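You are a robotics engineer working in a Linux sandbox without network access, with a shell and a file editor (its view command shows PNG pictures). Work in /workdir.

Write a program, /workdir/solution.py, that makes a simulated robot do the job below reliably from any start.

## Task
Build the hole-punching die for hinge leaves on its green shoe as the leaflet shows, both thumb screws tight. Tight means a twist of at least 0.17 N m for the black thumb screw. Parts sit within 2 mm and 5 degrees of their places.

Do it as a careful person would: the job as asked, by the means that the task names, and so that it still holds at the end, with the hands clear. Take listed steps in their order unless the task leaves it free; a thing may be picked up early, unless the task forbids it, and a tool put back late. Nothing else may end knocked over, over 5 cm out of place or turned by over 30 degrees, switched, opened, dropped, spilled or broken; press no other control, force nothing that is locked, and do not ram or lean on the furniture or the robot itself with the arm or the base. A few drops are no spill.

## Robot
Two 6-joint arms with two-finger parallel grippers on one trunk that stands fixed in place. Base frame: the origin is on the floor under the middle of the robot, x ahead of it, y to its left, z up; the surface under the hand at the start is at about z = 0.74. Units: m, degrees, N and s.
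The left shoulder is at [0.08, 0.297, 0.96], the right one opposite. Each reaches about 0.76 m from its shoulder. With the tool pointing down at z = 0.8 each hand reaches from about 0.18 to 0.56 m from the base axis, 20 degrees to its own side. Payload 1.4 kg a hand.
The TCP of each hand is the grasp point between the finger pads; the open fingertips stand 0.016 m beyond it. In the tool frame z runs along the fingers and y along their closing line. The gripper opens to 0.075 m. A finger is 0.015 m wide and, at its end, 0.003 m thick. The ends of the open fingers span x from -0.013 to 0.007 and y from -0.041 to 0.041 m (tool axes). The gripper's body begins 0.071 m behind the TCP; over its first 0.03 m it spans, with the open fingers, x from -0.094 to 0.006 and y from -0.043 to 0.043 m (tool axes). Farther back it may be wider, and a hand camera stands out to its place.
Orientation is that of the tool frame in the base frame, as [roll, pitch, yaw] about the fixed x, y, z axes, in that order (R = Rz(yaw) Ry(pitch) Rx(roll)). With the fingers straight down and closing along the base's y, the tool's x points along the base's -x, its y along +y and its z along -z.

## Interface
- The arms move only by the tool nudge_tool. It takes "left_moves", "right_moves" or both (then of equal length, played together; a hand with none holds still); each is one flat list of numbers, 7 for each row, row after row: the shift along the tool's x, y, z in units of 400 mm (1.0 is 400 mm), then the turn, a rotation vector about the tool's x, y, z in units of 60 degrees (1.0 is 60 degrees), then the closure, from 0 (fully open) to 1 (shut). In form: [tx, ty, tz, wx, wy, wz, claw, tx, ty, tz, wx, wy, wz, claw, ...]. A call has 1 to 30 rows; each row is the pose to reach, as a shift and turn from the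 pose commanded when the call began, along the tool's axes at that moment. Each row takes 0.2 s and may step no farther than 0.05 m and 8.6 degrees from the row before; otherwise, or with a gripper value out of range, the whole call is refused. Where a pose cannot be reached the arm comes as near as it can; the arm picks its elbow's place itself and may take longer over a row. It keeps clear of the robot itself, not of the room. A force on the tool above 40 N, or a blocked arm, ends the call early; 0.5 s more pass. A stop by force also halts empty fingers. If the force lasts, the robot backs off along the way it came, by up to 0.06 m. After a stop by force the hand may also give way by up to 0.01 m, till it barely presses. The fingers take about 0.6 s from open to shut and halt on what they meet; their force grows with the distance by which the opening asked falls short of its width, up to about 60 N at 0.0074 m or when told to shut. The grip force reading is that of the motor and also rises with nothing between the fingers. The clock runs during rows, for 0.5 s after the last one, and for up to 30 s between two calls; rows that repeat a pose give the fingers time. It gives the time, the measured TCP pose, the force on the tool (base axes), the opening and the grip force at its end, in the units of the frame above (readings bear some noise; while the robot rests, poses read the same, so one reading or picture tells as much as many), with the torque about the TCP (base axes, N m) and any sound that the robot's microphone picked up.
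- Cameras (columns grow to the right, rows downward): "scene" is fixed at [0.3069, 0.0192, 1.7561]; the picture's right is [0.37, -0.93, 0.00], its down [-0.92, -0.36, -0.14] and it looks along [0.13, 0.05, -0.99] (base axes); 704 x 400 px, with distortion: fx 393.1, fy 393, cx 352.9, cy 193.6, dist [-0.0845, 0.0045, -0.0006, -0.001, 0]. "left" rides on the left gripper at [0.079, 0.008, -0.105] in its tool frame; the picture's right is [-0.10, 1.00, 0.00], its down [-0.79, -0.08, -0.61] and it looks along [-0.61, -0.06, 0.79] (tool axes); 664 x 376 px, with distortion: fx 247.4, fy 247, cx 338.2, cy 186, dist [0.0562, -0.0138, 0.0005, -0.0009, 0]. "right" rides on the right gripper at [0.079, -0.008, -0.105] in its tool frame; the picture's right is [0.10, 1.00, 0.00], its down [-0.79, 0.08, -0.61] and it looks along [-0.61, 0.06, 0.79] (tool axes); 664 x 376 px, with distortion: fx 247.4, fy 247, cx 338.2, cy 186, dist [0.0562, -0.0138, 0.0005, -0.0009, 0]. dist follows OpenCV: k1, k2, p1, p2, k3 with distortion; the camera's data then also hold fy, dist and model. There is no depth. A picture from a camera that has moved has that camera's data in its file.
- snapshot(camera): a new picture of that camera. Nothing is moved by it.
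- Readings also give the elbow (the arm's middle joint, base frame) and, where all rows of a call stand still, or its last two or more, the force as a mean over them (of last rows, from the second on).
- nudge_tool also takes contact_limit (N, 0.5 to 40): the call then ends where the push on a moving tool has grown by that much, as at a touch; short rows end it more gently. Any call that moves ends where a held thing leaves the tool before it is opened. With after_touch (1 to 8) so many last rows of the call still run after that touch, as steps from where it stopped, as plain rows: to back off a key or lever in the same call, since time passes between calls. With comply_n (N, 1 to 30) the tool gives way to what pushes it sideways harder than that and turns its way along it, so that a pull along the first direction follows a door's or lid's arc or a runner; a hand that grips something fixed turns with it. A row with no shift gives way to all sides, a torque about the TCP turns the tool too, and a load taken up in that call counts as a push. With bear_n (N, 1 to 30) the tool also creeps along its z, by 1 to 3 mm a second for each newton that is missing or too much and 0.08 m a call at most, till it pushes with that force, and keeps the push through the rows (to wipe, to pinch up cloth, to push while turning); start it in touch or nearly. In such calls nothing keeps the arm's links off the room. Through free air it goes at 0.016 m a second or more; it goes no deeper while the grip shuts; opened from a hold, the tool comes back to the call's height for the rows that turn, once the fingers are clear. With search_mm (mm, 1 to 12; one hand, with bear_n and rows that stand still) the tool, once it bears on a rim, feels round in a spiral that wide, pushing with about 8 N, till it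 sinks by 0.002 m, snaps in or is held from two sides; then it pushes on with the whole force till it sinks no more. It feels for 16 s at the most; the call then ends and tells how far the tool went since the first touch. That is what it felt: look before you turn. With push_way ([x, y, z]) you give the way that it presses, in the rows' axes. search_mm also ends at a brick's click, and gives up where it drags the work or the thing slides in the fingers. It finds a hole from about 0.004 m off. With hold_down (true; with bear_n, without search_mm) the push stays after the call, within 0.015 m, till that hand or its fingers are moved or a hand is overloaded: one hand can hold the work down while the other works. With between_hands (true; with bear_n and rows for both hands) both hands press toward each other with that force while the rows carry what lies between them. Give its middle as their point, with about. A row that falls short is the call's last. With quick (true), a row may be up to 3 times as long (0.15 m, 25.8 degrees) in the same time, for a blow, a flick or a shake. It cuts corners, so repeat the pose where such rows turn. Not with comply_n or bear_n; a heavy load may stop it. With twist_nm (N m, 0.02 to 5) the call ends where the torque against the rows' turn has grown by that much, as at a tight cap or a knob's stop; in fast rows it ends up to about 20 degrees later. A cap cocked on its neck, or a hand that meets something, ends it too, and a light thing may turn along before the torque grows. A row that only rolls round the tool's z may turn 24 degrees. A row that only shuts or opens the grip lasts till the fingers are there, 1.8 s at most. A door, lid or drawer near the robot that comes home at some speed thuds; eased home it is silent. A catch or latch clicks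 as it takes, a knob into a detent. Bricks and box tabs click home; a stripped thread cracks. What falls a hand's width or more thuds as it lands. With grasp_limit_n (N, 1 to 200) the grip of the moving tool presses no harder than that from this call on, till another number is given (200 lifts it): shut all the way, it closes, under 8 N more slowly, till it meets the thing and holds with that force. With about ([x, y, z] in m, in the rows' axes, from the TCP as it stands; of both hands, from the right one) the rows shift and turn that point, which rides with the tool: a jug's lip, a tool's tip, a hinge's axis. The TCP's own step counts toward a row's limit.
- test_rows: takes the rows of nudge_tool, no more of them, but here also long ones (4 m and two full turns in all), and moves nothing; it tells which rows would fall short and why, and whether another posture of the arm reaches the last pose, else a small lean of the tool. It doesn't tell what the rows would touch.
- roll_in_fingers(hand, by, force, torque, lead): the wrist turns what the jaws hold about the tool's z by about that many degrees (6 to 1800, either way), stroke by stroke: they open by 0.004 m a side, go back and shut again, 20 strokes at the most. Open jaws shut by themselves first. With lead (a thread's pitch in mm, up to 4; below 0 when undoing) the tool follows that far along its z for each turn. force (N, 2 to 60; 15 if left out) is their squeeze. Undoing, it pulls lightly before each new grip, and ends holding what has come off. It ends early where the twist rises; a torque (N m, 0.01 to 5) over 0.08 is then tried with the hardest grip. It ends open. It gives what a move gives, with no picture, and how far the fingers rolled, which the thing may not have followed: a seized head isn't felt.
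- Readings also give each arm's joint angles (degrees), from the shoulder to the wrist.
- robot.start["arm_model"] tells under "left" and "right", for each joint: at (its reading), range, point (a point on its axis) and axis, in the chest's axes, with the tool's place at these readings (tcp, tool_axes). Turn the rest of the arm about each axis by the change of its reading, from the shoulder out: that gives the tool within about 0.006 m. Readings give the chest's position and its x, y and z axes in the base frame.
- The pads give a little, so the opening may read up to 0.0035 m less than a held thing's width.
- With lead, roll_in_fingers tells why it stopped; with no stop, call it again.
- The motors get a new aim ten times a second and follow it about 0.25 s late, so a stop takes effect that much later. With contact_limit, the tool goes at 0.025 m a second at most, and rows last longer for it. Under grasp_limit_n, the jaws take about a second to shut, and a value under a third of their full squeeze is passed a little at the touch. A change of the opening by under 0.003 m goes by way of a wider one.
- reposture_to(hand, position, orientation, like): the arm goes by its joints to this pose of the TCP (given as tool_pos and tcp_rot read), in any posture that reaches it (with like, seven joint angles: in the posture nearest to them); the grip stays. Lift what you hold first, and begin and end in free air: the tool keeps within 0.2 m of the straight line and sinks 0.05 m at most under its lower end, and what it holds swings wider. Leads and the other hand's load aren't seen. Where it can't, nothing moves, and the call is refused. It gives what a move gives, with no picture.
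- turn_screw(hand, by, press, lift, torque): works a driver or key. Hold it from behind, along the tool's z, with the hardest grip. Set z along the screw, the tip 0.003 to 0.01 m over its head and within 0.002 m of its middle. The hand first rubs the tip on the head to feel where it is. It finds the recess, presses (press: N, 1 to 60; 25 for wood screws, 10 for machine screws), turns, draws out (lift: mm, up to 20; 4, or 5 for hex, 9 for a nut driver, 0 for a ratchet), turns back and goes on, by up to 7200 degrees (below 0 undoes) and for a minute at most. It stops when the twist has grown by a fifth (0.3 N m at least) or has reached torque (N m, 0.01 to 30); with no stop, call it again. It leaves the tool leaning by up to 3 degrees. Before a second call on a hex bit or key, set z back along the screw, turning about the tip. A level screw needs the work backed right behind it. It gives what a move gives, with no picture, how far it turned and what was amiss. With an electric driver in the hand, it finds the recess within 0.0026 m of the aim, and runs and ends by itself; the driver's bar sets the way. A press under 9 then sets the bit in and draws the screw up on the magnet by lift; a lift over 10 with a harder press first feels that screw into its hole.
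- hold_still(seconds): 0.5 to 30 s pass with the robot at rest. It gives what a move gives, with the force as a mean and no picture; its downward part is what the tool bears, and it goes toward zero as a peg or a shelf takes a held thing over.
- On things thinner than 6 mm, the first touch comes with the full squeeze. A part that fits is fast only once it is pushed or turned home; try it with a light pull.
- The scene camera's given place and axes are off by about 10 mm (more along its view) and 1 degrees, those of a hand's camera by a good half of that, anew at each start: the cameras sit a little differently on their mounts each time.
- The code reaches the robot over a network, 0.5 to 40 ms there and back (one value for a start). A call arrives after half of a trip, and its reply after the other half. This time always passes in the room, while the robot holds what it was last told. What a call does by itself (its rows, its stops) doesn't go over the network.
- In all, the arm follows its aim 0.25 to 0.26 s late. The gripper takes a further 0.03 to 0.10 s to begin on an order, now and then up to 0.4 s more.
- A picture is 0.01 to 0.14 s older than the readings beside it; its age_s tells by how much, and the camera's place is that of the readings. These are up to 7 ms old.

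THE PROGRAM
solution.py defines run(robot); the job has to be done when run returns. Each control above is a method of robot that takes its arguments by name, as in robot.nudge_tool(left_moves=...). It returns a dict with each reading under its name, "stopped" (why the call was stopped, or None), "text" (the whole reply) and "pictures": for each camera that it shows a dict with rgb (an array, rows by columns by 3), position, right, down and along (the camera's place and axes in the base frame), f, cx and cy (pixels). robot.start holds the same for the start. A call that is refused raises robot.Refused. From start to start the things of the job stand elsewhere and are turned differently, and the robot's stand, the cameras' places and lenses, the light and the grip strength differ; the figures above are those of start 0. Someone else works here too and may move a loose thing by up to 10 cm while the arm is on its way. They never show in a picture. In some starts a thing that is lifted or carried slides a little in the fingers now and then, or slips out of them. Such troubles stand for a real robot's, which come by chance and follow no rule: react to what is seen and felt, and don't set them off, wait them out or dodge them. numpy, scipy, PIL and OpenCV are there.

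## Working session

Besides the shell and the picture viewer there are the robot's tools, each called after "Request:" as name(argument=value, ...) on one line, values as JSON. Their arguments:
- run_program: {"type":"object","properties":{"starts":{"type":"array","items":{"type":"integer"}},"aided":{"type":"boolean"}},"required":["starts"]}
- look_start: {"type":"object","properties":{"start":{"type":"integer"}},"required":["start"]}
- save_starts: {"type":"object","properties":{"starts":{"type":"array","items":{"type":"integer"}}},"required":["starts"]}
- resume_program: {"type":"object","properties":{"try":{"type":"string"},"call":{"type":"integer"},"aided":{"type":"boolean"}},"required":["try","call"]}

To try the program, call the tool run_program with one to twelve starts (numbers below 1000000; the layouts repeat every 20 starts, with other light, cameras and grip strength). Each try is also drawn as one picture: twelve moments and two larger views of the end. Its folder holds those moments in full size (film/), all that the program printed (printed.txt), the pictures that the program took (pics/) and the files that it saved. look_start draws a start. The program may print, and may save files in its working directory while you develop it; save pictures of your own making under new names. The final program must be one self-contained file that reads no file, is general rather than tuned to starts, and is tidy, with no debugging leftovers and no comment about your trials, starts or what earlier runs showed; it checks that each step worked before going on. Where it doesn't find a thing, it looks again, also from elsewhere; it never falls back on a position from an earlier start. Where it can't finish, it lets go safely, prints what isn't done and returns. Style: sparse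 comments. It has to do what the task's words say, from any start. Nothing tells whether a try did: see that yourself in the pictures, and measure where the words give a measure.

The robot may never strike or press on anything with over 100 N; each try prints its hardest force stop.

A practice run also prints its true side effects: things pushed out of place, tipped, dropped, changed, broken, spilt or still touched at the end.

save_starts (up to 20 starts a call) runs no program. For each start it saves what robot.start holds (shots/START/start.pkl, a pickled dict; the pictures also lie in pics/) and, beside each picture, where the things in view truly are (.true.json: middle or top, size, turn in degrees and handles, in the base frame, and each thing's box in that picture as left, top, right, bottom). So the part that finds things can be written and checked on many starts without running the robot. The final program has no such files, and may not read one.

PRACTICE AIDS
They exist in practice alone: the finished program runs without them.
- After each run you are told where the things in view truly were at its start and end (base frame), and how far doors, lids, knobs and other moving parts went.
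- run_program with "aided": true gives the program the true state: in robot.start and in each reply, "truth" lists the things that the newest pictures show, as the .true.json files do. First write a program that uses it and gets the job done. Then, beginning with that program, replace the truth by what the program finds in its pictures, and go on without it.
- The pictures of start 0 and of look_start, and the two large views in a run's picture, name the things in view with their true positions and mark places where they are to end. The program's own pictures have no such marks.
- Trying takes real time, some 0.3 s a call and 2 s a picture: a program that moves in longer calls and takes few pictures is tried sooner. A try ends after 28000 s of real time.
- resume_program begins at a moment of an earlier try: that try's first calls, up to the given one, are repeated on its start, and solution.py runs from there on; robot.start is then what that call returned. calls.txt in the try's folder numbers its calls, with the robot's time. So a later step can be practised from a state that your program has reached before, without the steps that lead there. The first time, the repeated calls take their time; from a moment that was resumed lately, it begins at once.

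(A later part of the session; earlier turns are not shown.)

```bash
cd /workdir; cat src/c_arm.py; cat src/e_plan.py
```

```text
# ---------------------------------------------------------------- arms

# The errors of an arm: of its joints (fixed, under its weight, under a load, backlash, scale, unruly), its base and its camera.
OFFSET, SAG, YIELD, PLAY, GAIN, DRIFT, BASE, MOUNT = (slice(6 * i, 6 * i + 6) for i in range(8))
DRIFT_SIGMA = np.array([.05, .05, .07, .1, .1, .1])
STIFFNESS = np.array([80, 80, 80, 10, 10, 10.]) * DEG
HAND_SOLIDS = [Solid(corners((-94, 8), (-48, 48), (-69, -150))), Solid(corners((66, 100), (-26, 26), (-95, -126))),
               Solid(corners((8, 70), (-16, 16), (-103, -121)))]
FULL_OPENING = .075
GRIP = 45
# A joint trails its command by friction, friction under load, an offset and sag under load.
LEAD = np.array([[.42, 0, 0, 0], [.9, .06, -.1, 0], [.7, .04, -.2, 0], [.8, 0, -.1, 0], [.7, 0, 0, 0], [.62, 0, 0, 0]])
LEAD_SIGMA = np.array([[.1, 0, .05, 0], [.3, .04, .2, .04], [.2, .05, .2, .05], [.2, .1, .2, .2], [.15, .1, .1, .2], [.15, .1, .1, .2]])
LEAD_SCATTER = np.array([.06, .25, .2, .15, .15, .15])


class Trouble(Exception):
    pass


class State:
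    """What the motors of one arm read."""

    def __init__(self, q, lag, opening, force):
        self.q, self.lag, self.opening, self.force = q, lag, opening, force


class Arm:
    def __init__(self, robot, world, name):
        self.robot, self.world, self.name = robot, world, name
        self.side = 1 if name == 'left' else -1
        self.errors = np.zeros(MOUNT.stop)
        self.errors[SAG] = [.05, .03, .03, .4, .4, .3]
        self.errors[YIELD] = [.05, .04, .03, .4, .5, .3]
        self.errors[PLAY] = [.14, .04, .02, .04, .1, .08]
        sigma = np.r_[[1, 1, 1.3, 1.8, 1.5, 1.5], [.02, .06, .15, .3, .3, .2], .2 * self.errors[YIELD],
                      [.03, .03, .03, .04, .04, .04], [.006] * 6, DRIFT_SIGMA, [.003] * 6, [.006] * 3, [.008] * 3]
        self.slot = world.add_states(np.diag(sigma ** 2))
        world.arms.append(self)
        along = unit(np.array([-.6094, -.0597 * self.side, .7906]))
        down = unit(cross(along, np.array([-.0975 * self.side, .9952, 0])))
        self.mount = np.array([.079, .0076 * self.side, -.1045]), np.c_[cross(down, along), down, along]
        self.lead = LEAD.copy()
        self.lead_covariance = [np.diag(sigma ** 2) for sigma in LEAD_SIGMA]
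        self.trim = np.zeros(3)
        self.adrift = True
        self.held = None
        self.claw = 0.
        self.state = None
        self.read(robot.start)
        self.command = self.state.q.copy()

    # What is known about the pose

    def read(self, reply, force=np.zeros(3), via=None):
        q = np.delete(reply[self.name + '_joint angles'], 2)
        p, R, points, axes = forward(self.side, q)
        read_R = Rotation.from_euler('xyz', reply[self.name + '_tcp_rot'], degrees=True).as_matrix()
        weight = 1 / np.array([1e-4] * 3 + [1e-3] * 3)
        J = jacobian(p, points, axes) * weight[:, None]
        miss = np.r_[reply[self.name + '_tool_pos'] - p, rotvec(read_R @ R.T)] * weight
        q = q + np.linalg.solve(J.T @ J + np.eye(6) / .04 ** 2, J.T @ miss)
        lag = np.zeros(6) if self.state is None else self.lag_at(q, via)
        if self.state is not None:
            self.wander(q - self.state.q)
        self.state = State(q, lag, reply[self.name + '_grip_width'], force + self.weight())
        self.twist = reply[self.name + '_torque'][2]
        self.felt = np.array(reply.get(self.name + '_mean force', reply[self.name + '_wrist_force']))  # DEV

    def weight(self):
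        return -9.8 * UP * (self.held.shape.mass if self.held else 0)

    def lag_at(self, q, via):
        """Where each joint stands in its backlash, from -1 to 1, once it has gone to q, last turning back at via."""
        lag, before = self.state.lag, self.state.q
        for after in (q,) if via is None else (via, q):
            lag, before = np.clip(lag + (after - before) / np.maximum(self.errors[PLAY], .03), -1, 1), after
        return lag

    def wander(self, step):
        """Lets the part of the joint errors that follows no rule change with the way gone."""
        if abs(step).max() < .01:
            return
        kept = np.exp(-norm(step) / 25 - .02)
        k = slice(self.slot.start + DRIFT.start, self.slot.start + DRIFT.stop)
        P = self.world.P
        P[k] *= kept
        P[:, k] *= kept
        P[k, k] += np.diag(DRIFT_SIGMA ** 2 * (1 - kept ** 2))
        self.errors[DRIFT] *= kept

    def correct(self, change):
        self.errors += change[self.slot]

    def error_terms(self, state):
        p, R, points, axes = forward(self.side, state.q)
        own, load = gravity_torque(R, points, axes), (cross(p - points, state.force) * axes).sum(1)
        return np.array([np.ones(6), own, load, -state.lag, state.q - [0, 60, 80, 20, 90, 0], np.ones(6)])

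    def joint_errors(self, terms):
        return (self.errors[:DRIFT.stop].reshape(-1, 6) * terms).sum(0)

    def base(self):
        R = rot(self.errors[BASE][3:])
        return self.errors[BASE][:3] + self.shoulder - R @ self.shoulder, R

    @property
    def shoulder(self):
        return np.array([.06, .3 * self.side, .96])

    def tool(self, state=None):
        """True pose of the tool, and its twist for a change of the filter's state."""
        state = state or self.state
        if not hasattr(state, 'terms'):
            state.terms = self.error_terms(state)
        p, R, points, axes = forward(self.side, state.q + self.joint_errors(state.terms))
        A = np.zeros((6, len(self.world.P)))
        own = A[:, self.slot]
        own[:, :DRIFT.stop] = np.tile(jacobian(p, points, axes), len(state.terms)) * state.terms.ravel()
        own[:, BASE] = lever(p - self.shoulder)
        shift, turn = self.base()
        return turn @ p + shift, turn @ R, A

    def camera_in_tool(self):
        return self.mount[0] + self.errors[MOUNT][:3], rot(self.errors[MOUNT][3:]) @ self.mount[1]

    def camera(self, state=None):
        p, R, A = self.tool(state)
        cp, cR = self.camera_in_tool()
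        A = lever(R @ cp) @ A
        A[:, self.slot][:, MOUNT] = twice(R)
        return p + R @ cp, R @ cR, A

    def solids(self, state=None, whole=True):
        state = state or self.state
        p, R, _ = self.tool(state)
        fingers = [(solid, p + R[:, 1] * sign * state.opening / 2, R) for sign in (1, -1) for solid in FINGER_SOLIDS[sign]]
        return fingers + [(solid, p, R) for solid in HAND_SOLIDS if whole]

    def angles(self, p, R):
        """Roughly the readings for a pose or for a stack of poses; nan where it is out of reach."""
        shift, turn = self.base()
        return inverse(self.side, (p - shift) @ turn, turn.T @ R) - self.errors[OFFSET]

    def joints_for(self, p, R, before=None):
        """The readings at which the tool truly has this pose."""
        rough, before = self.angles(p, R), before or self.state
        if np.isnan(rough).any():
            raise Trouble('a pose is out of reach')
        free = rough + self.errors[OFFSET] - self.joint_errors(self.error_terms(State(rough, before.lag, 0, self.weight())))
        lag = np.where(abs(free - before.q) > .03, np.sign(free - before.q), before.lag)
        return State(free + self.errors[PLAY] * (lag - before.lag), lag, before.opening, self.weight())

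    def look(self):
        return View(self.robot.snapshot(camera=self.name)['pictures'][self.name], self)

    def calibrate_mount(self, views):
        """Finds how the camera sits on the hand from the fingers' outline in the mean of some pictures."""
        view = views[-1]
        mean = View({'rgb': np.mean([v.rgb for v in views], 0).astype(np.uint8), 'f': view.focal[0], 'fy': view.focal[1],
                     'cx': view.centre[0], 'cy': view.centre[1], 'dist': view.dist}, self)
        mean.state = view.state
        lines = []
        for sign in (1, -1):
            V = (FINGER_OUTLINE + [0, view.state.opening / MM / 2, 0]) * [1, sign, 1]
            lines += [segment(V[i], V[i + 1], 2.5) for i in (0, 1, 2, 4, 5, 6)]
        lines, known, fits = np.vstack(lines) * MM, self.errors[MOUNT].copy(), []
        for shift in np.vstack([np.zeros(3), corners(*[(-6 * MM, 6 * MM)] * 3)]):
            self.errors[MOUNT] = known + np.r_[shift, 0, 0, 0]
            for _ in range(3):
                mean.locate()
                outline = Outline(mean, None, self.tool(view.state), lines, np.zeros(len(lines), bool))
                outline.prepare()
                change, learnt = self.world.align([outline])
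                self.errors[MOUNT] += change[self.slot][MOUNT]
            fits.append((outline.fit, self.errors[MOUNT].copy(), learnt))
        dev('print', 'mount', [fit[0] for fit in fits], max(fits, key=lambda fit: fit[0])[1][:3] / MM)  # DEV
        _, self.errors[MOUNT], learnt = max(fits, key=lambda fit: fit[0])
        self.world.P -= (learnt + learnt.T) / 2

    # Motion

    def moves(self, rows):
        p0, R0 = forward(self.side, self.command)[:2]
        poses = [forward(self.side, q)[:2] for q in rows]
        return {self.name + '_moves': [float(x) for p, R in poses
                                       for x in (*(R0.T @ (p - p0) / .4), *(rotvec(R0.T @ R) / DEG / 60), self.claw)]}

    def send(self, commands, force=np.zeros(3), via=None, **options):
        """Plays joint commands as rows, cut into steps that the tool accepts."""
        rows, before = [], self.command
        last = forward(self.side, before)[:2]
        for q in commands:
            p, R = forward(self.side, q)[:2]
            count = int(max(norm(p - last[0]) / .045, norm(rotvec(last[1].T @ R)) / DEG / 7.8)) + 1
            rows += [before + (q - before) * (k + 1) / count for k in range(count)]
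            before, last = q, (p, R)
        for i in range(0, len(rows), 30):
            reply = self.robot.nudge_tool(**self.moves(rows[i:i + 30]), **options)
            self.command = rows[i:i + 30][-1]
            self.read(reply, force, via if i + 30 >= len(rows) else None)
            if reply['stopped'] or 'out of reach' in reply['text']:
                self.adrift = True
                if reply['stopped'] or norm(forward(self.side, self.command)[0] - reply[self.name + '_tool_pos']) > 6 * MM:
                    self.command = self.rest(self.state.q)
                    raise Trouble(reply['stopped'] or 'the arm fell short')
        return reply

    def reposture(self, q):
        """Goes to joint readings by an absolute order, after which the commanded pose is known again."""
        p, R = forward(self.side, q)[:2]
        orientation = Rotation.from_matrix(R).as_euler('xyz', degrees=True)
        self.read(self.robot.reposture_to(hand=self.name, position=p.tolist(), orientation=orientation.tolist(),
                                          like=np.insert(q, 2, 0).tolist()))
        self.command, self.adrift = q, False

    def allows(self, path):
        """Whether the robot's own body leaves room for these joint readings."""
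        try:
            return "robot's body" not in self.robot.test_rows(**self.moves(path))['text']
        except self.robot.Refused:
            return True

    def give(self, q, force):
        """By how much the joints yield to a force on the tool."""
        p, _, points, axes = forward(self.side, q)
        return (cross(p - points, force) * axes).sum(1) / STIFFNESS

    def lead_terms(self, q, way):
        _, R, points, axes = forward(self.side, q)
        torque = gravity_torque(R, points, axes)
        return np.c_[way, way * abs(torque), np.ones(6), torque]

    def rest(self, q, way=np.zeros(6)):
        """The command under which the joints come to q, going this way against their friction."""
        return q + (self.lead_terms(q, way) * self.lead).sum(1) - self.give(q, self.weight())

    def learn_lead(self, command, stretch):
        q, way = self.state.q, np.sign(stretch)
        terms, miss = self.lead_terms(q, way), command - self.rest(q, way)
        for j in np.flatnonzero((abs(stretch) > 1) & (abs(miss) < 1.5)):
            spread = self.lead_covariance[j] @ terms[j]
            gain = spread / (terms[j] @ spread + LEAD_SCATTER[j] ** 2)
            self.lead[j] += gain * miss[j]
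            self.lead_covariance[j] -= np.outer(gain, spread)

    def learn_trim(self, miss):
        """Takes in by how much (shift and yaw) a landing fell short of its aim."""
        most = np.array([2.5 * MM, 2.5 * MM, 1.2 * DEG])
        self.trim = np.clip(self.trim + .4 * np.clip(miss, -most, most), -1.5 * most, 1.5 * most)

    def leading(self, path, push=0.):
        """Commands that take the joints through a path while the tool pushes down, and each joint's last stretch."""
        commands, stretch, before = [], np.zeros(6), self.state.q
        for q in path:
            step = (q - before) * (abs(q - before) > .03)
            stretch, before = step + stretch * (step * stretch >= 0), before + step
            commands.append(self.rest(q, np.sign(stretch)) - self.give(q, push * UP))
        return commands, stretch

    def turning_point(self, path, stretch):
        return np.where(abs(stretch) > .5, path[-1] - stretch, self.state.q)

    def follow(self, path, hold=3, trim=0.):
        """Goes through joint readings and eases the motors there. Returns by how much the joints fell short."""
        commands, stretch = self.leading(path)
        commands = [c + trim for c in commands]
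        self.send(commands + commands[-1:] * hold + [self.rest(path[-1])], via=self.turning_point(path, stretch))
        if hold >= 2:
            self.learn_lead(commands[-1], stretch)
        return path[-1] - self.state.q

    def line(self, *legs, state=None):
        """Joint readings along straight legs, each given by the true pose at its end and the length of its steps."""
        state = state or self.state
        p0, R0, _ = self.tool(state)
        path = []
        for p, R, step in legs:
            w = rotvec(R0.T @ R)
            count = int(max(norm(p - p0) / step, norm(w) / DEG / 6)) + 1
            for t in (np.arange(count) + 1) / count:
                state = self.joints_for(p0 + (p - p0) * t, R0 @ rot(w * t), state)
                path.append(state.q)
            p0, R0 = p, R
        return path

    def approach(self, p, R):
        """Joint readings that come down on a pose, each joint from the same side every time, so that its friction repeats."""
        tip, _, points, axes = forward(self.side, self.joints_for(p, R).q)
        J = jacobian(tip, points, axes)[:3]
        step = np.array([.9, 2, 2, 0, 0, 1.8])
        step[3:5] = np.linalg.lstsq(J[:2, 3:5], -J[:2] @ step, rcond=.2)[0]
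        step[3:5] = np.copysign(abs(step[3:5]).clip(1, 6), step[3:5])
        q = self.joints_for(p, R, State(self.joints_for(p, R).q - step, -np.sign(step), 0, self.weight())).q
        descent = [np.clip(q - step * t, JOINT_LOW, JOINT_HIGH) for t in (1, 1, *np.linspace(1, 0, 7))]
        return self.line((p + 12 * MM * UP, R, .012)) + descent

    def bear(self, path, push=0.):
        """Goes through joint readings toward something, and stays against it."""
        commands, stretch = self.leading(path, push)
        self.send(commands + commands[-1:] * 2, push * UP, self.turning_point(path, stretch))

    def press(self, more):
        """Pushes down harder by so many N."""
        change = -self.give(self.state.q, more * UP)
        self.send([self.command + change * t for t in (.35, .7, 1, 1, 1)], self.state.force - self.weight() + more * UP)

    def ease(self):
        self.send([(self.command + self.rest(self.state.q)) / 2] + [self.rest(self.state.q)] * 2)

    def spans(self, body):
        return -4 * MM < self.state.opening - body.shape.width < (2 if body.shape.round else 18) * MM

    def set_opening(self, opening):
        self.claw = float(np.clip(1 - opening / FULL_OPENING, 0, 1))

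    def grip(self, opening, force=GRIP):
        self.set_opening(opening)
        self.send([self.command] * 2, grasp_limit_n=force)


# ---------------------------------------------------------------- planning

def finger_points():
    """Points on the back of one finger, in its own frame."""
    points = []
    for z in (16, 12, 7, 1, -6, -14, -23, -33, -45, -58, -71):
        back, thick = np.interp(z, (-71, -10.5, 16), (-84, -30, -7)), np.interp(z, (-71, -10.5, 16), (33, 7.8, 2.8))
        points += [(x, thick, z) for x in np.linspace(back, 6, int((6 - back) / 9) + 2)] + [(back, 0, z), (6, 0, z)]
    return np.array(points) * MM


FINGER_POINTS = finger_points()
HAND_POINTS = MM * np.vstack([corners(np.linspace(-94, 8, 8), np.linspace(-45, 45, 7), (-70,)),
                              corners((-94, 8), np.linspace(-48, 48, 7), (-88, -106, -125, -150)),
                              corners((-60, -26), (-48, 48), (-100, -150)), corners((20, 35, 50), (-14, 14), (-103,)),
                              corners((66, 83, 100), (-24, -8, 8, 24), (-95, -126)),
                              corners((-85, -44, 0, 35), (-35, 0, 35), (-175, -215))])
ARM_SPHERES = np.array([(0, 0, 0), (-10, 0, -45), (0, 0, -90), (-70, 0, -90), (85, 0, -115), (0, 0, -166), (-44, 0, -166)]) * MM
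ARM_RADII = np.array([20, 40, 50, 78, 30, 45, 40, 40, 40, 40, 40]) * MM
ARM_GAP = .04
NO_WAY = 1e3


def both_fingers(opening):
    """Points on the fingers at one opening, or at each of several."""
    points = FINGER_POINTS + np.multiply.outer(opening, EYE[1] / 2)[..., None, :]
    return np.concatenate([points, points * [1, -1, 1]], -2)


def placed(points, p, R):
    return points.astype(np.float32) @ R.swapaxes(-1, -2).astype(np.float32) + p[..., None, :].astype(np.float32)


def depth_in(relief, X, margin):
    """How far each set of points must rise to clear the things by this margin."""
    return (relief.height(X, margin) - X[..., 2]).max(-1)


def spheres(side, q, p, R):
    """Centres of spheres that cover hand, wrist and forearm."""
    hand = placed(ARM_SPHERES, p, R)
    out = yawed(-side * q[..., 0])[..., 0]
    upper, last = (np.sin(a * DEG)[..., None] * out + np.cos(a * DEG)[..., None] * UP for a in (q[..., 1], q[..., 1:4].sum(-1)))
    elbow, wrist = np.array([.06, .3 * side, .96]) + .02 * out + .264 * upper, hand[..., -1, :] - .074 * last
    return np.concatenate([hand] + [(wrist + (elbow - wrist) * t)[..., None, :] for t in (0, .25, .5, .75)], -2)


def spheres_along(arm, path):
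    poses = [forward(arm.side, q)[:2] for q in path]
    return spheres(arm.side, np.array(path), np.array([p for p, _ in poses]), np.array([R for _, R in poses]))


def gap_between(many, others):
    """For each pose of one arm, the least gap to any of the poses of the other."""
    radii = np.tile(ARM_RADII, len(others))
    return (norm(many[:, :, None] - others.reshape(-1, 3), axis=-1) - ARM_RADII[:, None] - radii).min((1, 2))


def trunk_room(centres):
    """Roughly how far wrist and camera stay from the trunk."""
    wrist, camera = centres[..., 6, :], centres[..., 4, :]
    return np.minimum(np.hypot(wrist[..., 0] - .12, np.maximum(wrist[..., 2] - .97, 0) * .6) - .125,
                      np.hypot(camera[..., 0] - .09, np.maximum(.88 - camera[..., 2], 0)) - .06)


def posture_cost(arm, p, R, lift, least_room=4):
    """How awkward tool poses are for an arm, which must also rise by lift."""
    q = arm.angles(p, R)
    room = np.minimum(joint_room(q), joint_room(arm.angles(p + lift * UP, R)))
    q = np.nan_to_num(q)
    trunk = trunk_room(spheres(arm.side, q, p, R))
    tilt = lean(-R[..., 2])
    cost = (tilt / 35) ** 2 * (1 + (R[..., 2, 0] > 0)) + (q[..., 5] / 90) ** 2 + (np.maximum(16 - room, 0) / 6) ** 2
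    cost += (np.maximum(58 - q[..., 2], 0) / 14) ** 2
    cost += np.maximum(.015 - trunk, 0) * 100 + np.maximum(-arm.side * p[..., 1], 0) * 5
    return np.where((room > least_room) & (trunk > -.03), cost, NO_WAY)


def pad_cover(points, p, R):
    """For each tool pose, how many of the points lie between the pads."""
    x, _, z = np.moveaxis((points - p[:, None]).astype(np.float32) @ R.astype(np.float32) / MM, -1, 0)
    inset = np.minimum(np.minimum(6 - x, 16 - z), (x + 7 + .87 * (16 - z)) * .75)
    return (np.clip(inset / 2 + .5, 0, 1) * (z > -12)).sum(1)


class Grasps:
    """Ways to hold a part: tool poses in its frame, each of which may be spun about its z."""

    def __init__(self, p, R, cost, spins, given=False):
        self.p, self.R, self.cost, self.spins, self.given = p, R, cost, yawed(spins), given

    @classmethod
    def of_round(cls, shape):
        tilt, depth, tip = (a.ravel() for a in np.meshgrid(np.arange(-135, 136, 7.5), (-6, -4, -2, 0, 2, 5, 8, 12), range(3)))
        R = tool_axes(0, tilt)
        p = np.outer(shape.height - depth * MM, UP) - apply(R, np.array([(-1, 0, 8), (-4.5, 0, 13.5), (3.5, 0, 13.5)])[tip] * MM)
        widest = shape.pieces[(shape.pieces[:, ::2] == shape.radius).all(1)][0]
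        contact = pad_cover(np.outer(np.arange(widest[1], widest[3], .5 * MM), UP), p, R) / 2
        good = contact > 4.2
        return cls(p[good], R[good], (12 / contact[good]) ** 2, np.arange(0, 360, 10))

    @classmethod
    def of_plate(cls, shape):
        """Across the width; askew or rolled ones serve to fetch a plate from the edge of the reach."""
        tilt, rise, roll, askew = (a.ravel() for a in np.meshgrid(np.arange(-45, 53, 7.5), (-1, 2, 4, 6), (-12, -6, 0, 6, 12),
                                                                  (-28, -14, 0, 14, 28)))
        R = turned(1, roll) @ tool_axes(90 + askew, tilt)
        p = (np.outer(rise, UP) - apply(R, np.c_[6.5 * np.sign(tilt) - .5, 0 * tilt, 0 * tilt + 16])) * MM
        contact = np.min([pad_cover(corners((x,), np.arange(-50, 50, 2) * MM, np.arange(1, shape.height / MM, 2) * MM), p, R)
                          for x in (-shape.width / 2, shape.width / 2)], 0) / 4
        good, along = contact > 3, np.array([-45, -30, -18, -8, 0, 8, 18, 30, 45])
        cost = (12 / contact[good]) ** 2 + abs(roll[good]) / 2 + abs(askew[good]) / 3
        p = p[good] + np.outer(along, EYE[1])[:, None] * MM
        return cls(np.vstack(p), np.tile(R[good], (len(along), 1, 1)), np.hstack(cost + (along[:, None] / 9) ** 2), [0, 180])

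    @classmethod
    def in_hand(cls, body):
        return cls((-body.p @ body.R)[None], body.R.T[None], np.zeros(1), np.arange(0, 360, 5 if body.shape.round else 180), True)

    def at(self, p, R):
        """Tool poses for every grasp and spin."""
        turn = (R @ self.spins)[None]
        return p + apply(turn, self.p[:, None]), turn @ self.R[:, None]


class Station:
    """A pose at which a part is taken or left, with the cost of each way of holding it there."""

    def __init__(self, body, p, R, lift, taking, guided=False):
        self.world, self.shape, self.p, self.R = body.world, body.shape, p, R
        self.lift, self.taking, self.guided = lift, taking, guided
        others = self.world.lying(but=body)
        middle = p + R @ body.shape.centre
        self.near = Relief(others, middle, (.13, .17), MM)
        self.far = Relief(others, middle, (.3, .3), 3 * MM)
        for solid in body.shape.solids:
            self.far.add(solid, p, R)
        self.gaps = (7 * MM, 3 * MM) if taking else (4 * MM, 2 * MM)

    def slant(self, R):
        """The angle between the fingers' closing line and the width of a plate."""
        return np.arccos(abs(R[..., 1] @ self.R[:, 0]).clip(.5, 1)) * (not self.shape.round)

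    def crowding(self, p, R):
        """The cost of nearness to other things, and the opening that the fingers should have."""
        X = placed(HAND_POINTS, p, R)
        room = -depth_in(self.far, X, 6 * MM)
        cost = np.where(room > 2 * MM, np.maximum(.015 - room, 0) * 150 + (depth_in(self.far, X, 15 * MM) > 0), NO_WAY)
        width = self.shape.width / np.cos(self.slant(R)) + .022 * np.tan(self.slant(R))
        best, openings = np.full(len(p), NO_WAY), width + 2 * self.gaps[0]
        for gap, extra in zip(self.gaps, (0, 1.5)):
            k = np.flatnonzero((cost < NO_WAY) & (best > extra))
            X = placed(both_fingers(width[k] + 2 * gap), p[k], R[k])
            room = -depth_in(self.near, X, MM)
            own = np.where(room > .4 * MM, extra + np.maximum(2 * MM - room, 0) * 500, NO_WAY)
            own += sum(weight * (depth_in(self.near, X, margin * MM) > 0) for margin, weight in ((2, 2), (4, 1), (8, .4)))
            openings[k] = np.where(own < best[k], width[k] + 2 * gap, openings[k])
            best[k] = np.minimum(best[k], own)
        return cost + best, openings

    def opening(self, p, R):
        return self.crowding(p[None], R[None])[1][0]

    def costs(self, grasps, wanted=True):
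        """Cost by arm, grasp and spin. More is put up with for a grasp that is already made."""
        p, R = grasps.at(self.p + UP * (3 * MM if grasps.given else 0 if self.taking else MM), self.R)
        total = np.full((2, *p.shape[:2]), NO_WAY)
        fit = abs(R[..., 2, 1]) < .3 if self.shape.round else self.slant(R) < (5 if self.guided else 90) * DEG
        usable = fit & np.reshape(wanted, (-1, 1)) & (R[..., 2, 2] < -.35) & (p[..., 2] > TABLE)
        p, R = p[usable], R[usable]
        posture = np.array([posture_cost(arm, p, R, self.lift, 1 if grasps.given else 4) for arm in self.world.arms])
        reached = np.flatnonzero(posture.min(0) < NO_WAY)
        for k in np.array_split(reached, len(reached) // 1000 + 1):
            posture[:, k] += self.crowding(p[k], R[k])[0] + (R[k, 2, 1] / .15) ** 2 * self.shape.round
        total[:, usable] = np.minimum(posture, NO_WAY)
        return total


def outer_points(arm):
    opening = max(arm.state.opening, (1 - arm.claw) * FULL_OPENING)
    points = [HAND_POINTS, both_fingers(opening)]
    if arm.held:
        shape = arm.held.shape
        points.append(np.vstack([shape.points, shape.lines[:, :3]]) @ arm.held.R.T + arm.held.p)
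    return np.vstack(points)


def raised(arm, relief, p, R):
    """The lowest point above p, within reach, from which the hand and its load are free to move."""
    rise = depth_in(relief, placed(outer_points(arm), p, R), 15 * MM) + 12 * MM
    rises = np.linspace(np.clip(rise, 0, .2), 0, 12)
    reached = joint_room(arm.angles(p + np.outer(rises, UP), np.tile(R, (12, 1, 1)))) > 2
    return p + UP * rises[reached.argmax()] * reached.any()


def between(corners_of_path, step=5.):
    path = []
    for a, b in zip(corners_of_path, corners_of_path[1:]):
        count = int(abs(b - a).max() / step) + 1
        path += [a + (b - a) * (k + 1) / count for k in range(count)]
    return path


def crossing(arm, relief, start, goal):
    """Joint readings that lead over the things from one raised pose to another."""
    points, best = outer_points(arm), None
    lower = min(start[0][2], goal[0][2])
    for rise in (0, .025, .05, .08, .12, .17):
        for back in (0, .7) if rise else (0,):
            ends = []
            for p, R in (start, goal):
                up = max(lower + rise - p[2], 0)
                ends += [(p, R), (p + up * (UP - back * unit((p - arm.shoulder) * [1, 1, 0])), R)]
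            if min(joint_room(arm.angles(*pose)) for pose in ends[1::2]) < 2 and rise:
                continue
            turns = [arm.joints_for(*ends[k]).q for k in (0, 1, 3, 2)]
            samples = between(turns, 1.5)
            p, R = (np.array(x) for x in zip(*(arm.tool(State(q, arm.state.lag, 0, arm.weight()))[:2] for q in samples)))
            depth = depth_in(relief, placed(points, p, R), 12 * MM) + 9 * MM
            trunk = trunk_room(spheres(arm.side, np.array(samples), p, R))
            cost = np.maximum(depth, 0).sum() * 10 + np.maximum(min(trunk[0], trunk[-1], 0) - trunk, 0).sum()
            if best is None or cost < best[0]:
                best = cost, between(turns[:2]) + between(turns[1:3], 6.5) + between(turns[2:]), depth.max()
            if cost == 0:
                return best[1]
    if best[2] > 8 * MM:
        raise Trouble('there is no free way')
    return best[1]


def in_sight(world, eye, targets, hands):
    """The share of the target points that nothing hides."""
    seen = np.ones(len(targets), bool)
    solids = [(solid, *b.pose()[:2]) for b in world.bodies for solid in b.shape.solids]
    for solid, p, R in solids + hands:
        seen &= ~solid.hides((eye - p) @ R, (targets - p) @ R, -.3 * MM)
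    return seen.mean()


def vantages(arm, relief, target, best_elevation, best_distance):
    """Tool poses from which the arm's camera sees a point past its fingers, with their costs."""
    heading, elevation, distance, aside, above = (a.ravel() for a in np.meshgrid(
        np.arange(-120, 121, 15), (25, 35, 45, 55, 70), (.15, .19, .24, .3, .36), (-35, 0, 35), (14, 27)))
    R = tool_axes(heading + aside, 52.4 + above - elevation)
    eyes = target - distance[:, None] * (yawed(heading) @ turned(1, elevation))[..., 0]
    p = eyes - R @ arm.mount[0]
    cost = posture_cost(arm, p, R, 0) * .3 + abs(distance - best_distance) * 20 + abs(aside) / 100
    cost += ((elevation - best_elevation) / 25) ** 2
    C = apply((R @ arm.mount[1]).swapaxes(1, 2), target - eyes)
    k = np.flatnonzero((cost < 100) & (abs(C[:, 1] / C[:, 2]) < .6))
    k = k[depth_in(relief, placed(outer_points(arm), p[k], R[k]), 24 * MM) < -.02]
    centres = spheres(arm.side, arm.angles(p[k], R[k]), p[k], R[k])
    free = trunk_room(centres) > .01
    return p[k][free], R[k][free], eyes[k][free], cost[k][free], centres[free]
```

```bash
cd /workdir; cat w/s.sh; grep -n "punch plate" runs/030_start64/out.txt | head; echo; awk '/TAKE.*punch plate/{f=1} f' runs/030_start64/out.txt | cut -c1-220 | head -70
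```

```text
#!/bin/bash
# short summary of a run
for r in "$@"; do echo "== $r"; awk '/landed/{n++} /lower/{m++} /TAKE/{c=c" "$(NF-3)} /SEEK/{s++} /TROUBLE|Error|^END|Stopped|hand:|^TRUTH|DROPPED/{printf "\n  !%s\n", substr($0,1,150)} /checkpoint/{gsub(/:/,"",$0); printf "%s%s[L%d G%d%s%s] ", $2, ($3=="plate"?"P":""), n, m, c, (s?" S"s:""); n=0; m=0; c=""; s=0}' /workdir/runs/$r/out.txt | grep -v '^$'; done
11:  43   tried punch plate [ 0.531 -0.366  0.762] 0.79 0.78 True
39:  43  found punch plate [ 0.531 -0.366  0.757] lean 0.7 0.79
303: 855 TAKE punch plate [ 0.531 -0.366  0.758] lean 0.6 arm 1 cost 5.35 1.49 tilt 22.46
304: 863    look [0.75] punch plate [ 0.532 -0.366  0.757] lean 0.6
307: 870    look [0.70] punch plate [ 0.532 -0.366  0.757] lean 0.6
339:Stopped: there is no free way. Not done: the punch plate at 0 mm, the punch at 0 mm, the punch at 26 mm, the punch at -26 mm, the top plate at 0 mm, the screw at 46 mm, the screw at -46 mm, centring the plates.

 855 TAKE punch plate [ 0.531 -0.366  0.758] lean 0.6 arm 1 cost 5.35 1.49 tilt 22.46
 863    look [0.75] punch plate [ 0.532 -0.366  0.757] lean 0.6
 867    lower [-1.7 -2.0 -2.2]
 870    lower [-1.3 -1.0 -0.6]
 870    look [0.70] punch plate [ 0.532 -0.366  0.757] lean 0.6
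 872    grip 41.70
 874    look [0.67] foot [-6.1  0.  15.7] axis [-22.2  -0.1] sd [0.1 0.1 0.3]
 874  PUT cost 3.05 True foot [-6.1  0.  15.7] axis [-22.2  -0.1] sd [0.1 0.1 0.3]
 886    look [0.47 0.33] foot [-6.3  0.  16.8] axis [-22.4   0. ] sd [0.1 0.1 0.2]
 892    landed [  -7.6 -140.2   -8.2] 13.19 aim [ 0.0  0.0  0.0] trim [ 0.1  0.2  0.1]
 894    look [0.16 0.26] foot [-6.2  0.  17. ] axis [-22.4   0. ] sd [0.4 0.1 0.4]
 894    look [0.67 0.59] foot [-5.9  0.1 15.2] axis [-10.   1.] sd [0.1 0.1 0.2]
 894    seen [  -9.7 -157.7   -8.9] 13.28
 901    landed [  -1.0 -139.8   -7.1] 11.64 aim [-0.1 -0.1 -0.1] trim [ 1.1  1.2  0.6]
 902    look [0.16 0.18] foot [-5.9  0.1 15.3] axis [-10.   1.] sd [0.5 0.1 0.6]
 902    look [0.71 0.59] foot [-5.9  0.2 15.6] axis [0.3 1.5] sd [0.1 0.1 0.2]
 902    seen [  -3.3 -157.7   -8.1] 12.01
 902 TROUBLE a pose is out of reach
 902  PUT cost 16.24 [ 0.280 -0.320  0.740] foot [-5.9  0.2 15.6] axis [0.3 1.5] sd [0.1 0.1 0.2]
 902 TROUBLE there is no free way
 902  PUT cost 16.48 [ 0.499 -0.361  0.759] foot [-5.9  0.2 15.6] axis [0.3 1.5] sd [0.1 0.1 0.2]
 902 TROUBLE there is no free way
 902  PUT cost 16.93 [ 0.360 -0.200  0.740] foot [-5.9  0.2 15.6] axis [0.3 1.5] sd [0.1 0.1 0.2]
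 902 TROUBLE there is no free way
 902  PUT cost 17.10 [ 0.360 -0.020  0.740] foot [-5.9  0.2 15.6] axis [0.3 1.5] sd [0.1 0.1 0.2]
 902 TROUBLE there is no free way
 902  PUT cost 16.27 [ 0.300 -0.220  0.740] foot [-5.9  0.2 15.6] axis [0.3 1.5] sd [0.1 0.1 0.2]
 902 TROUBLE there is no free way
 902  PUT cost 16.77 [ 0.559 -0.363  0.759] foot [-5.9  0.2 15.6] axis [0.3 1.5] sd [0.1 0.1 0.2]
 902 TROUBLE there is no free way
 902  PUT cost 16.23 [ 0.459 -0.360  0.759] foot [-5.9  0.2 15.6] axis [0.3 1.5] sd [0.1 0.1 0.2]
 902 TROUBLE there is no free way
 902  PUT cost 16.39 [ 0.519 -0.362  0.759] foot [-5.9  0.2 15.6] axis [0.3 1.5] sd [0.1 0.1 0.2]
 902 TROUBLE there is no free way
 902  PUT cost 16.66 [ 0.280 -0.320  0.740] foot [-5.9  0.2 15.6] axis [0.3 1.5] sd [0.1 0.1 0.2]
 902 TROUBLE there is no free way
Stopped: there is no free way. Not done: the punch plate at 0 mm, the punch at 0 mm, the punch at 26 mm, the punch at -26 mm, the top plate at 0 mm, the screw at 46 mm, the screw at -46 mm, centring the plates.
 966  PUT cost 10.12 [ 0.340  0.000  0.740] foot [-5.9  0.2 15.6] axis [0.3 1.5] sd [0.1 0.1 0.2]
The right hand: there is no free way.
The right hand: there is no free way.
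The right hand: there is no free way.
TRUTH pi(3,4,5,t8) do(0,0,0) sp(2,3,1,t6) pi(0,0,0) sp(1,0,0) diP(-1,0,0) bu(-1,-1,0) pu(97,98,-46) bu(0,0,0) pu(-142,276,-46) bu(-1,-1,0) pu(-64,8,-46) puP(1,-158,18,t12) toP(-126,-78,-79) sc(-145,333,-74) sc(-95,79,-74
END t=966 cpu=282 real=2102 mem=222
```

```bash
cd /workdir; awk '/TAKE.*punch plate/{f=1} f' runs/030_start69/out.txt | cut -c1-220 | head -70; cat w/v.py | head -80
```

```text
 573 TAKE punch plate [ 0.517 -0.236  0.758] lean 0.1 arm 1 cost 6.55 2.29 tilt 37.56
 584    look [0.54] punch plate [ 0.516 -0.236  0.758] lean 0.1
 588    lower [ 0.1 -0.1 -1.0]
 588    look [0.46] punch plate [ 0.516 -0.235  0.758] lean 0.1
 590    grip 42.10
 592    look [0.62] foot [ 3.1  0.1 15.6] axis [37.5  0.1] sd [0.1 0.1 0.2]
 592  PUT cost 1.62 True foot [ 3.1  0.1 15.6] axis [37.5  0.1] sd [0.1 0.1 0.2]
 601    look [0.68 0.37] foot [ 3.2  0.3 16. ] axis [29.7  0. ] sd [0.1 0.1 0.2]
 608    landed [  -1.4 -142.0   -9.8] -1.78 aim [ 0.0  0.0  0.0] trim [ 1.0  1.0  0.2]
 610    look [0.63 0.57] foot [ 3.5  0.2 15.9] axis [25.4  0.2] sd [0.1 0.1 0.2]
 610    seen [  -1.4 -157.3  -10.8] -2.31
 610 TROUBLE a pose is out of reach
 610  PUT cost 18.25 [ 0.560 -0.242  0.759] foot [ 3.5  0.2 15.9] axis [25.4  0.2] sd [0.1 0.1 0.2]
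 610 TROUBLE there is no free way
 610  PUT cost 18.02 [ 0.540 -0.242  0.759] foot [ 3.5  0.2 15.9] axis [25.4  0.2] sd [0.1 0.1 0.2]
 610 TROUBLE there is no free way
 610  PUT cost 18.25 [ 0.440 -0.243  0.759] foot [ 3.5  0.2 15.9] axis [25.4  0.2] sd [0.1 0.1 0.2]
 610 TROUBLE there is no free way
 610  PUT cost 18.17 [ 0.560 -0.242  0.759] foot [ 3.5  0.2 15.9] axis [25.4  0.2] sd [0.1 0.1 0.2]
 610 TROUBLE there is no free way
 610  PUT cost 18.54 [ 0.520 -0.242  0.759] foot [ 3.5  0.2 15.9] axis [25.4  0.2] sd [0.1 0.1 0.2]
 610 TROUBLE there is no free way
 610  PUT cost 18.33 [ 0.560 -0.242  0.759] foot [ 3.5  0.2 15.9] axis [25.4  0.2] sd [0.1 0.1 0.2]
 610 TROUBLE there is no free way
 610  PUT cost 18.41 [ 0.560 -0.242  0.759] foot [ 3.5  0.2 15.9] axis [25.4  0.2] sd [0.1 0.1 0.2]
 610 TROUBLE there is no free way
 610  PUT cost 18.43 [ 0.520 -0.242  0.759] foot [ 3.5  0.2 15.9] axis [25.4  0.2] sd [0.1 0.1 0.2]
 610 TROUBLE there is no free way
 610  PUT cost 18.60 [ 0.560 -0.242  0.759] foot [ 3.5  0.2 15.9] axis [25.4  0.2] sd [0.1 0.1 0.2]
 610 TROUBLE there is no free way
Stopped: there is no free way. Not done: the punch plate at 0 mm, the punch at 0 mm, the punch at 26 mm, the punch at -26 mm, the top plate at 0 mm, the screw at 46 mm, the screw at -46 mm, centring the plates.
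 673  PUT cost 11.97 [ 0.360  0.160  0.740] foot [ 3.5  0.2 15.9] axis [25.4  0.2] sd [0.1 0.1 0.2]
The right hand: there is no free way.
The right hand: there is no free way.
The right hand: there is no free way.
TRUTH pi(2,3,2,t5) sp(2,2,1,t4) pi(0,0,0) do(0,0,0,t2) sp(-1,0,0) diP(-1,0,0) bu(-1,-1,0) pu(167,39,-46) bu(-1,-1,0) pu(-143,-2,-46) puP(-2,-157,31,t21) toP(-168,-243,-74,t12) sc(98,-32,-74) sc(-48,-30,-68) le(321,-4,111
END t=673 cpu=223 real=1663 mem=210
# python w/v.py RUN list | RUN i,j,k [y z | kind] [half] [scale]
import sys; sys.path.insert(0,'/workdir/lib')
from dbg import *
V=kept(sys.argv[1])
if sys.argv[2]=='list': print([v.tag for v in V]); sys.exit()
idx=[]
for s in sys.argv[2].split(','):
    if s[0]=='t':
        a,b=map(float,s[1:].split('-')); idx+=[i for i,v in enumerate(V) if a<=float(v.tag.split('t')[-1])<=b]
    else: idx.append(int(s))
opt=dict(a.split('=') for a in sys.argv[3:]); half=int(opt.get('h',60)); s=int(opt.get('s',3)); ims=[]
for i in idx:
    v=V[i]; shoe=[b for b in v.bodies if b[0]=='shoe'][0]
    if 'y' in opt: at=shoe[1]+shoe[2]@[0,float(opt['y'])*MM,float(opt.get('z',10))*MM]
    elif 'at' in opt: at=np.array(eval(opt['at']))
    elif 'tcp' in opt: at=v.tool[0]+v.tool[1]@[0,0,float(opt['tcp'])*MM]
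    else: at=None
    ims.append(show(v,s if at is not None else int(opt.get('s',1)),at,(half,int(opt.get('hv',half))),opt.get('d','1')=='1',float(opt.get('g',1))))
grid(ims,int(opt.get('n',4 if at is not None else 2)))
```

```bash
cd /workdir; ls runs/030_start69 | head -30; python w/v.py 030_start69 t590-611 n=2; cat lib/dbg.py | head -150
```

```text
calls.txt
ck_126.pkl
ck_153.pkl
ck_185.pkl
ck_222.pkl
ck_253.pkl
ck_28.pkl
ck_285.pkl
ck_310.pkl
ck_336.pkl
ck_56.pkl
ck_94.pkl
film
film.png
log.pkl
out.txt
pics
printed.txt
solution.py
import os; os.environ['OMP_NUM_THREADS']='1'; os.environ['OPENBLAS_NUM_THREADS']='1'
import pickle,time,numpy as np,cv2,build
cv2.setNumThreads(1)
M=build.load()
from main import *
np.set_printoptions(precision=3,suppress=True,linewidth=170)
NAMES={'guide pillar':'pillar','dowel':'dowel','red die spring':'spring','black die plate':'die plate','gold die bush':'bush','hole punch':'punch','silver punch plate':'punch plate','blue top plate':'top plate','black thumb screw':'screw'}
def grid(ims,n,name='/workdir/w/a.png',s=1):
    ims=[np.ascontiguousarray(i) for i in ims]
    ims=[np.dstack([i]*3) if i.ndim==2 else i for i in ims]
    h=max(i.shape[0] for i in ims); w=max(i.shape[1] for i in ims)
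    ims=[np.pad(i,((0,h-i.shape[0]),(0,w-i.shape[1]),(0,0))) for i in ims]
    while len(ims)%n: ims.append(np.zeros_like(ims[0]))
    g=np.vstack([np.hstack(ims[i:i+n]) for i in range(0,len(ims),n)])
    if s!=1: g=cv2.resize(g,None,fx=s,fy=s,interpolation=cv2.INTER_CUBIC if s>1 else cv2.INTER_AREA)
    cv2.imwrite(name,g[...,::-1])
def overlay(v,s=2,at=None,half=(80,60),dots=True,gain=1):
    im=cv2.resize(np.clip(v.rgb*float(gain),0,255).astype(np.uint8),None,fx=s,fy=s,interpolation=cv2.INTER_CUBIC)
    for o in v.outlines.values() if dots else []:
        v0=(v.p,v.R); 
        for u in (o.uv+o.shift@o.twist+.5)*s-.5: cv2.circle(im,(int(u[0]*16),int(u[1]*16)),10,(255,0,255) if o.fit>.2 else (255,255,0),-1,cv2.LINE_AA,4)
    if at is not None:
        u=(v.project(at) if len(at)==3 else np.array(at)); u=np.clip(u,half,v.size-half).astype(int)
        im=im[(u[1]-half[1])*s:(u[1]+half[1])*s,(u[0]-half[0])*s:(u[0]+half[0])*s]
    return im
class Log:
    def __init__(s,robot):
        s.r=robot; s.log=[('start',{},robot.start)]; s.start=robot.start; s.Refused=robot.Refused; s.truth=robot.start.get('truth')
    def __getattr__(s,n):
        if n.startswith('__'): raise AttributeError(n)
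        def f(**k):
            r=getattr(s.r,n)(**k); s.log.append((n,k,r)); s.truth=r.get('truth') or s.truth; return r
        return f
    def note(s,**k): s.log.append(('note',k,{}))
    def save(s): pickle.dump(s.log,open('log.pkl','wb'))
def seed(world,truth):
    pil=min([t['centre'] for t in truth if t['name']=='guide pillar'],key=lambda c:c[1]); sh=np.array([pil[0]-.03,pil[1]-.295,.762])
    shoe=world.add('shoe',sh,EYE,.01,.01)
    world.add('rack',sh+[-.02,.28,0],EYE,3,.3); world.add('tray',sh+[-.055,-.26,-.004],EYE,4,.3)
    for t in truth:
        k=NAMES.get(t['name'])
        if not k or t['tilt']>3: continue
        R=yawed(t['yaw']+90) if 'plate' in k else EYE
        world.add(k,np.array(t['centre'])-UP*SHAPES[k].height/2,R,.5,[.2,.2,.6] if t['tilt']==0 else 2)
    return shoe
import hashlib,traceback
Log.__getstate__=lambda s:{}
def key(r): return hashlib.md5(repr((round(r['t'],1),r['left_joint angles'],r['right_joint angles'])).encode()).hexdigest()[:10]
def checkpoint(robot,obj,label=''):
    r=robot.hold_still(seconds=.5); n=sum(x[0] not in('note','start') for x in robot.log)+getattr(robot,'base',0)
    pickle.dump((n,obj),open(f'ck_{n}.pkl','wb')); print(f'[checkpoint {label}: call {n} t={r["t"]} cpu={time.process_time():.0f}]')
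def restore(robot):
    robot.base=0
    if robot.start['t']==0: return None
    f='/workdir/runs/%s/ck_%s.pkl'%tuple(open('/workdir/resume.txt').read().split())
    robot.base,obj=pickle.load(open(f,'rb')); w=obj if isinstance(obj,World) else obj.world
    for a in w.arms: a.robot=robot; q=a.state.q; a.read(robot.start); print('resume diff',a.state.q-q)
    if hasattr(obj,'robot'): obj.robot=robot
    for b in w.bodies: b.shape=SHAPES[b.kind]
    return obj
def keep(robot,v,tag=''):
    robot.note(view=dict(tag=tag,rgb=v.rgb,p=v.p,R=v.R,focal=v.focal,centre=v.centre,dist=v.dist,side=v.arm.name,tool=v.arm.tool(v.state)[:2],
        bodies=[(b.kind,)+b.pose()[:2] for b in v.arm.world.bodies],dots=[(o.body.kind,o.fit,o.uv+o.shift@o.twist) for o in v.outlines.values()]))
def kept(run):
    out=[]
    for n,k,r in pickle.load(open(f'/workdir/runs/{run}/log.pkl','rb')):
        if n=='note' and 'view' in k:
            v=View.__new__(View); v.__dict__.update(k['view']); v.size=np.array(v.rgb.shape[1::-1]); v.cache={}; out.append(v)
    return out
def show(v,s=2,at=None,half=(80,60),dots=True,gain=1):
    im=cv2.resize(np.clip(v.rgb*float(gain),0,255).astype(np.uint8),None,fx=s,fy=s,interpolation=cv2.INTER_CUBIC)
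    for k,f,uv in v.dots if dots else []:
        for u in (uv+.5)*s-.5: cv2.circle(im,(int(u[0]*16),int(u[1]*16)),9,(255,0,255) if f>.2 else (255,255,0),-1,cv2.LINE_AA,4)
    if at is not None:
        u=(v.project(np.array(at)) if len(at)==3 else np.array(at)); u=np.clip(u,half,v.size-half).astype(int)
        im=np.ascontiguousarray(im[(u[1]-half[1])*s:(u[1]+half[1])*s,(u[0]-half[0])*s:(u[0]+half[0])*s])
    cv2.putText(im,v.tag,(3,14),0,.45,(255,255,0),1,cv2.LINE_AA)
    return im

class Quiet:
    """send prints to out.txt so that the tool reply stays short"""
    def __enter__(s):
        import sys; s.old=sys.stdout; sys.stdout=open('out.txt','w',buffering=1)
    def __exit__(s,*a):
        import sys; sys.stdout.close(); sys.stdout=s.old

def replay_survey(run):
    log=pickle.load(open(f'/workdir/runs/{run}/log.pkl','rb'))
    class Rb: start=log[0][2]
    w=World(); A={n:Arm(Rb,w,n) for n in ('left','right')}; V={n:[] for n in A}
    for n,k,r in log[1:]:
        if n=='nudge_tool':
            for s in A:
                if s+'_moves' in k: A[s].read(r)
        if n=='snapshot' and k['camera'] in A and len(V[k['camera']])<6: V[k['camera']].append(View(r['pictures'][k['camera']],A[k['camera']]))
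    T={}
    for n,k,r in log:
        for t in r.get('truth') or []: T[t['name'],tuple(np.round(t['centre'],2))]=t
    return w,V,list(T.values())
def dev(*a): pass
M.dev=dev

STATE={'robot':None,'last':''}
def fmt(x):
    if isinstance(x,Body):
        return inhand(x) if x.holder else '%s %s lean %.1f'%(x.kind,x.p.round(4),lean(x.R[:,2]))
    if isinstance(x,np.ndarray): return np.array2string(x,precision=3 if abs(x).max()<1 and abs(x).max()>.3 and len(x)==3 and x[2]>.7 else 1,floatmode='fixed',sign=' ')
    if isinstance(x,(float,np.floating)): return '%.2f'%x
    if isinstance(x,list): return '['+' '.join(map(fmt,x))+']'
    return str(x)
def inhand(b):
    P=b.world.P[b.slot,b.slot]; return 'foot %s axis %s sd %s'%((b.p*1000).round(1),np.degrees(np.arctan2(-b.R[:2,2],-b.R[2,2])).round(1),np.sqrt(np.diag(P))[:3].round(4)*1000)
def now(robot): return next(r['t'] for n,k,r in robot.log[::-1] if 't' in r)
def dev(what,*a):
    robot=STATE['robot']
    if robot is None: return
    if what=='print':
        STATE['last']=' '.join(map(fmt,a)); print('%4.0f'%now(robot),STATE['last'])
    elif what=='views':
        for v in a[0]: keep(robot,v,'%d %s t%.0f'%(sum(n=='note' and 'view' in k for n,k,r in robot.log),v.arm.name[0],now(robot)))
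        if a[1]: dev('print','   look',[v.share(a[1]) if a[1] in v.outlines else -1. for v in a[0]],a[1])
    elif what=='checkpoint': checkpoint(robot,*a)
    else: robot.note(**{what:a})
M.dev=dev
def slim(r): return {k:v for k,v in r.items() if k!='pictures'}
Log.save=lambda s: pickle.dump([(n,k,slim(r)) for n,k,r in s.log],open('log.pkl','wb'))
def dev_run(robot,after=None):
    robot=Log(robot); STATE['robot']=robot
    with Quiet():
        try:
            job=restore(robot) or Job(robot)
            (after or Job.build)(job)
        except Exception: traceback.print_exc(file=sys.stdout)
        print('END t=%.0f cpu=%.0f'%(now(robot),time.process_time()))
    robot.save()
import sys
def dev_run(robot):
    robot=Log(robot); STATE['robot']=robot; t0=time.time()
    with Quiet():
        try: M.run(robot)
        except Exception: traceback.print_exc(file=sys.stdout)
        print('END t=%.0f cpu=%.0f real=%.0f'%(now(robot),time.process_time(),time.time()-t0))
    robot.save()
def checkpoint(robot,obj,label=''):
    n=sum(x[0] not in('note','start') for x in robot.log)
    pickle.dump((n,obj),open(f'ck_{n}.pkl','wb')); print(f'[checkpoint {label}: call {n} t={now(robot)} cpu={time.process_time():.0f}]')

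NUM={}
class Cap(BaseException): pass
class Log:
```

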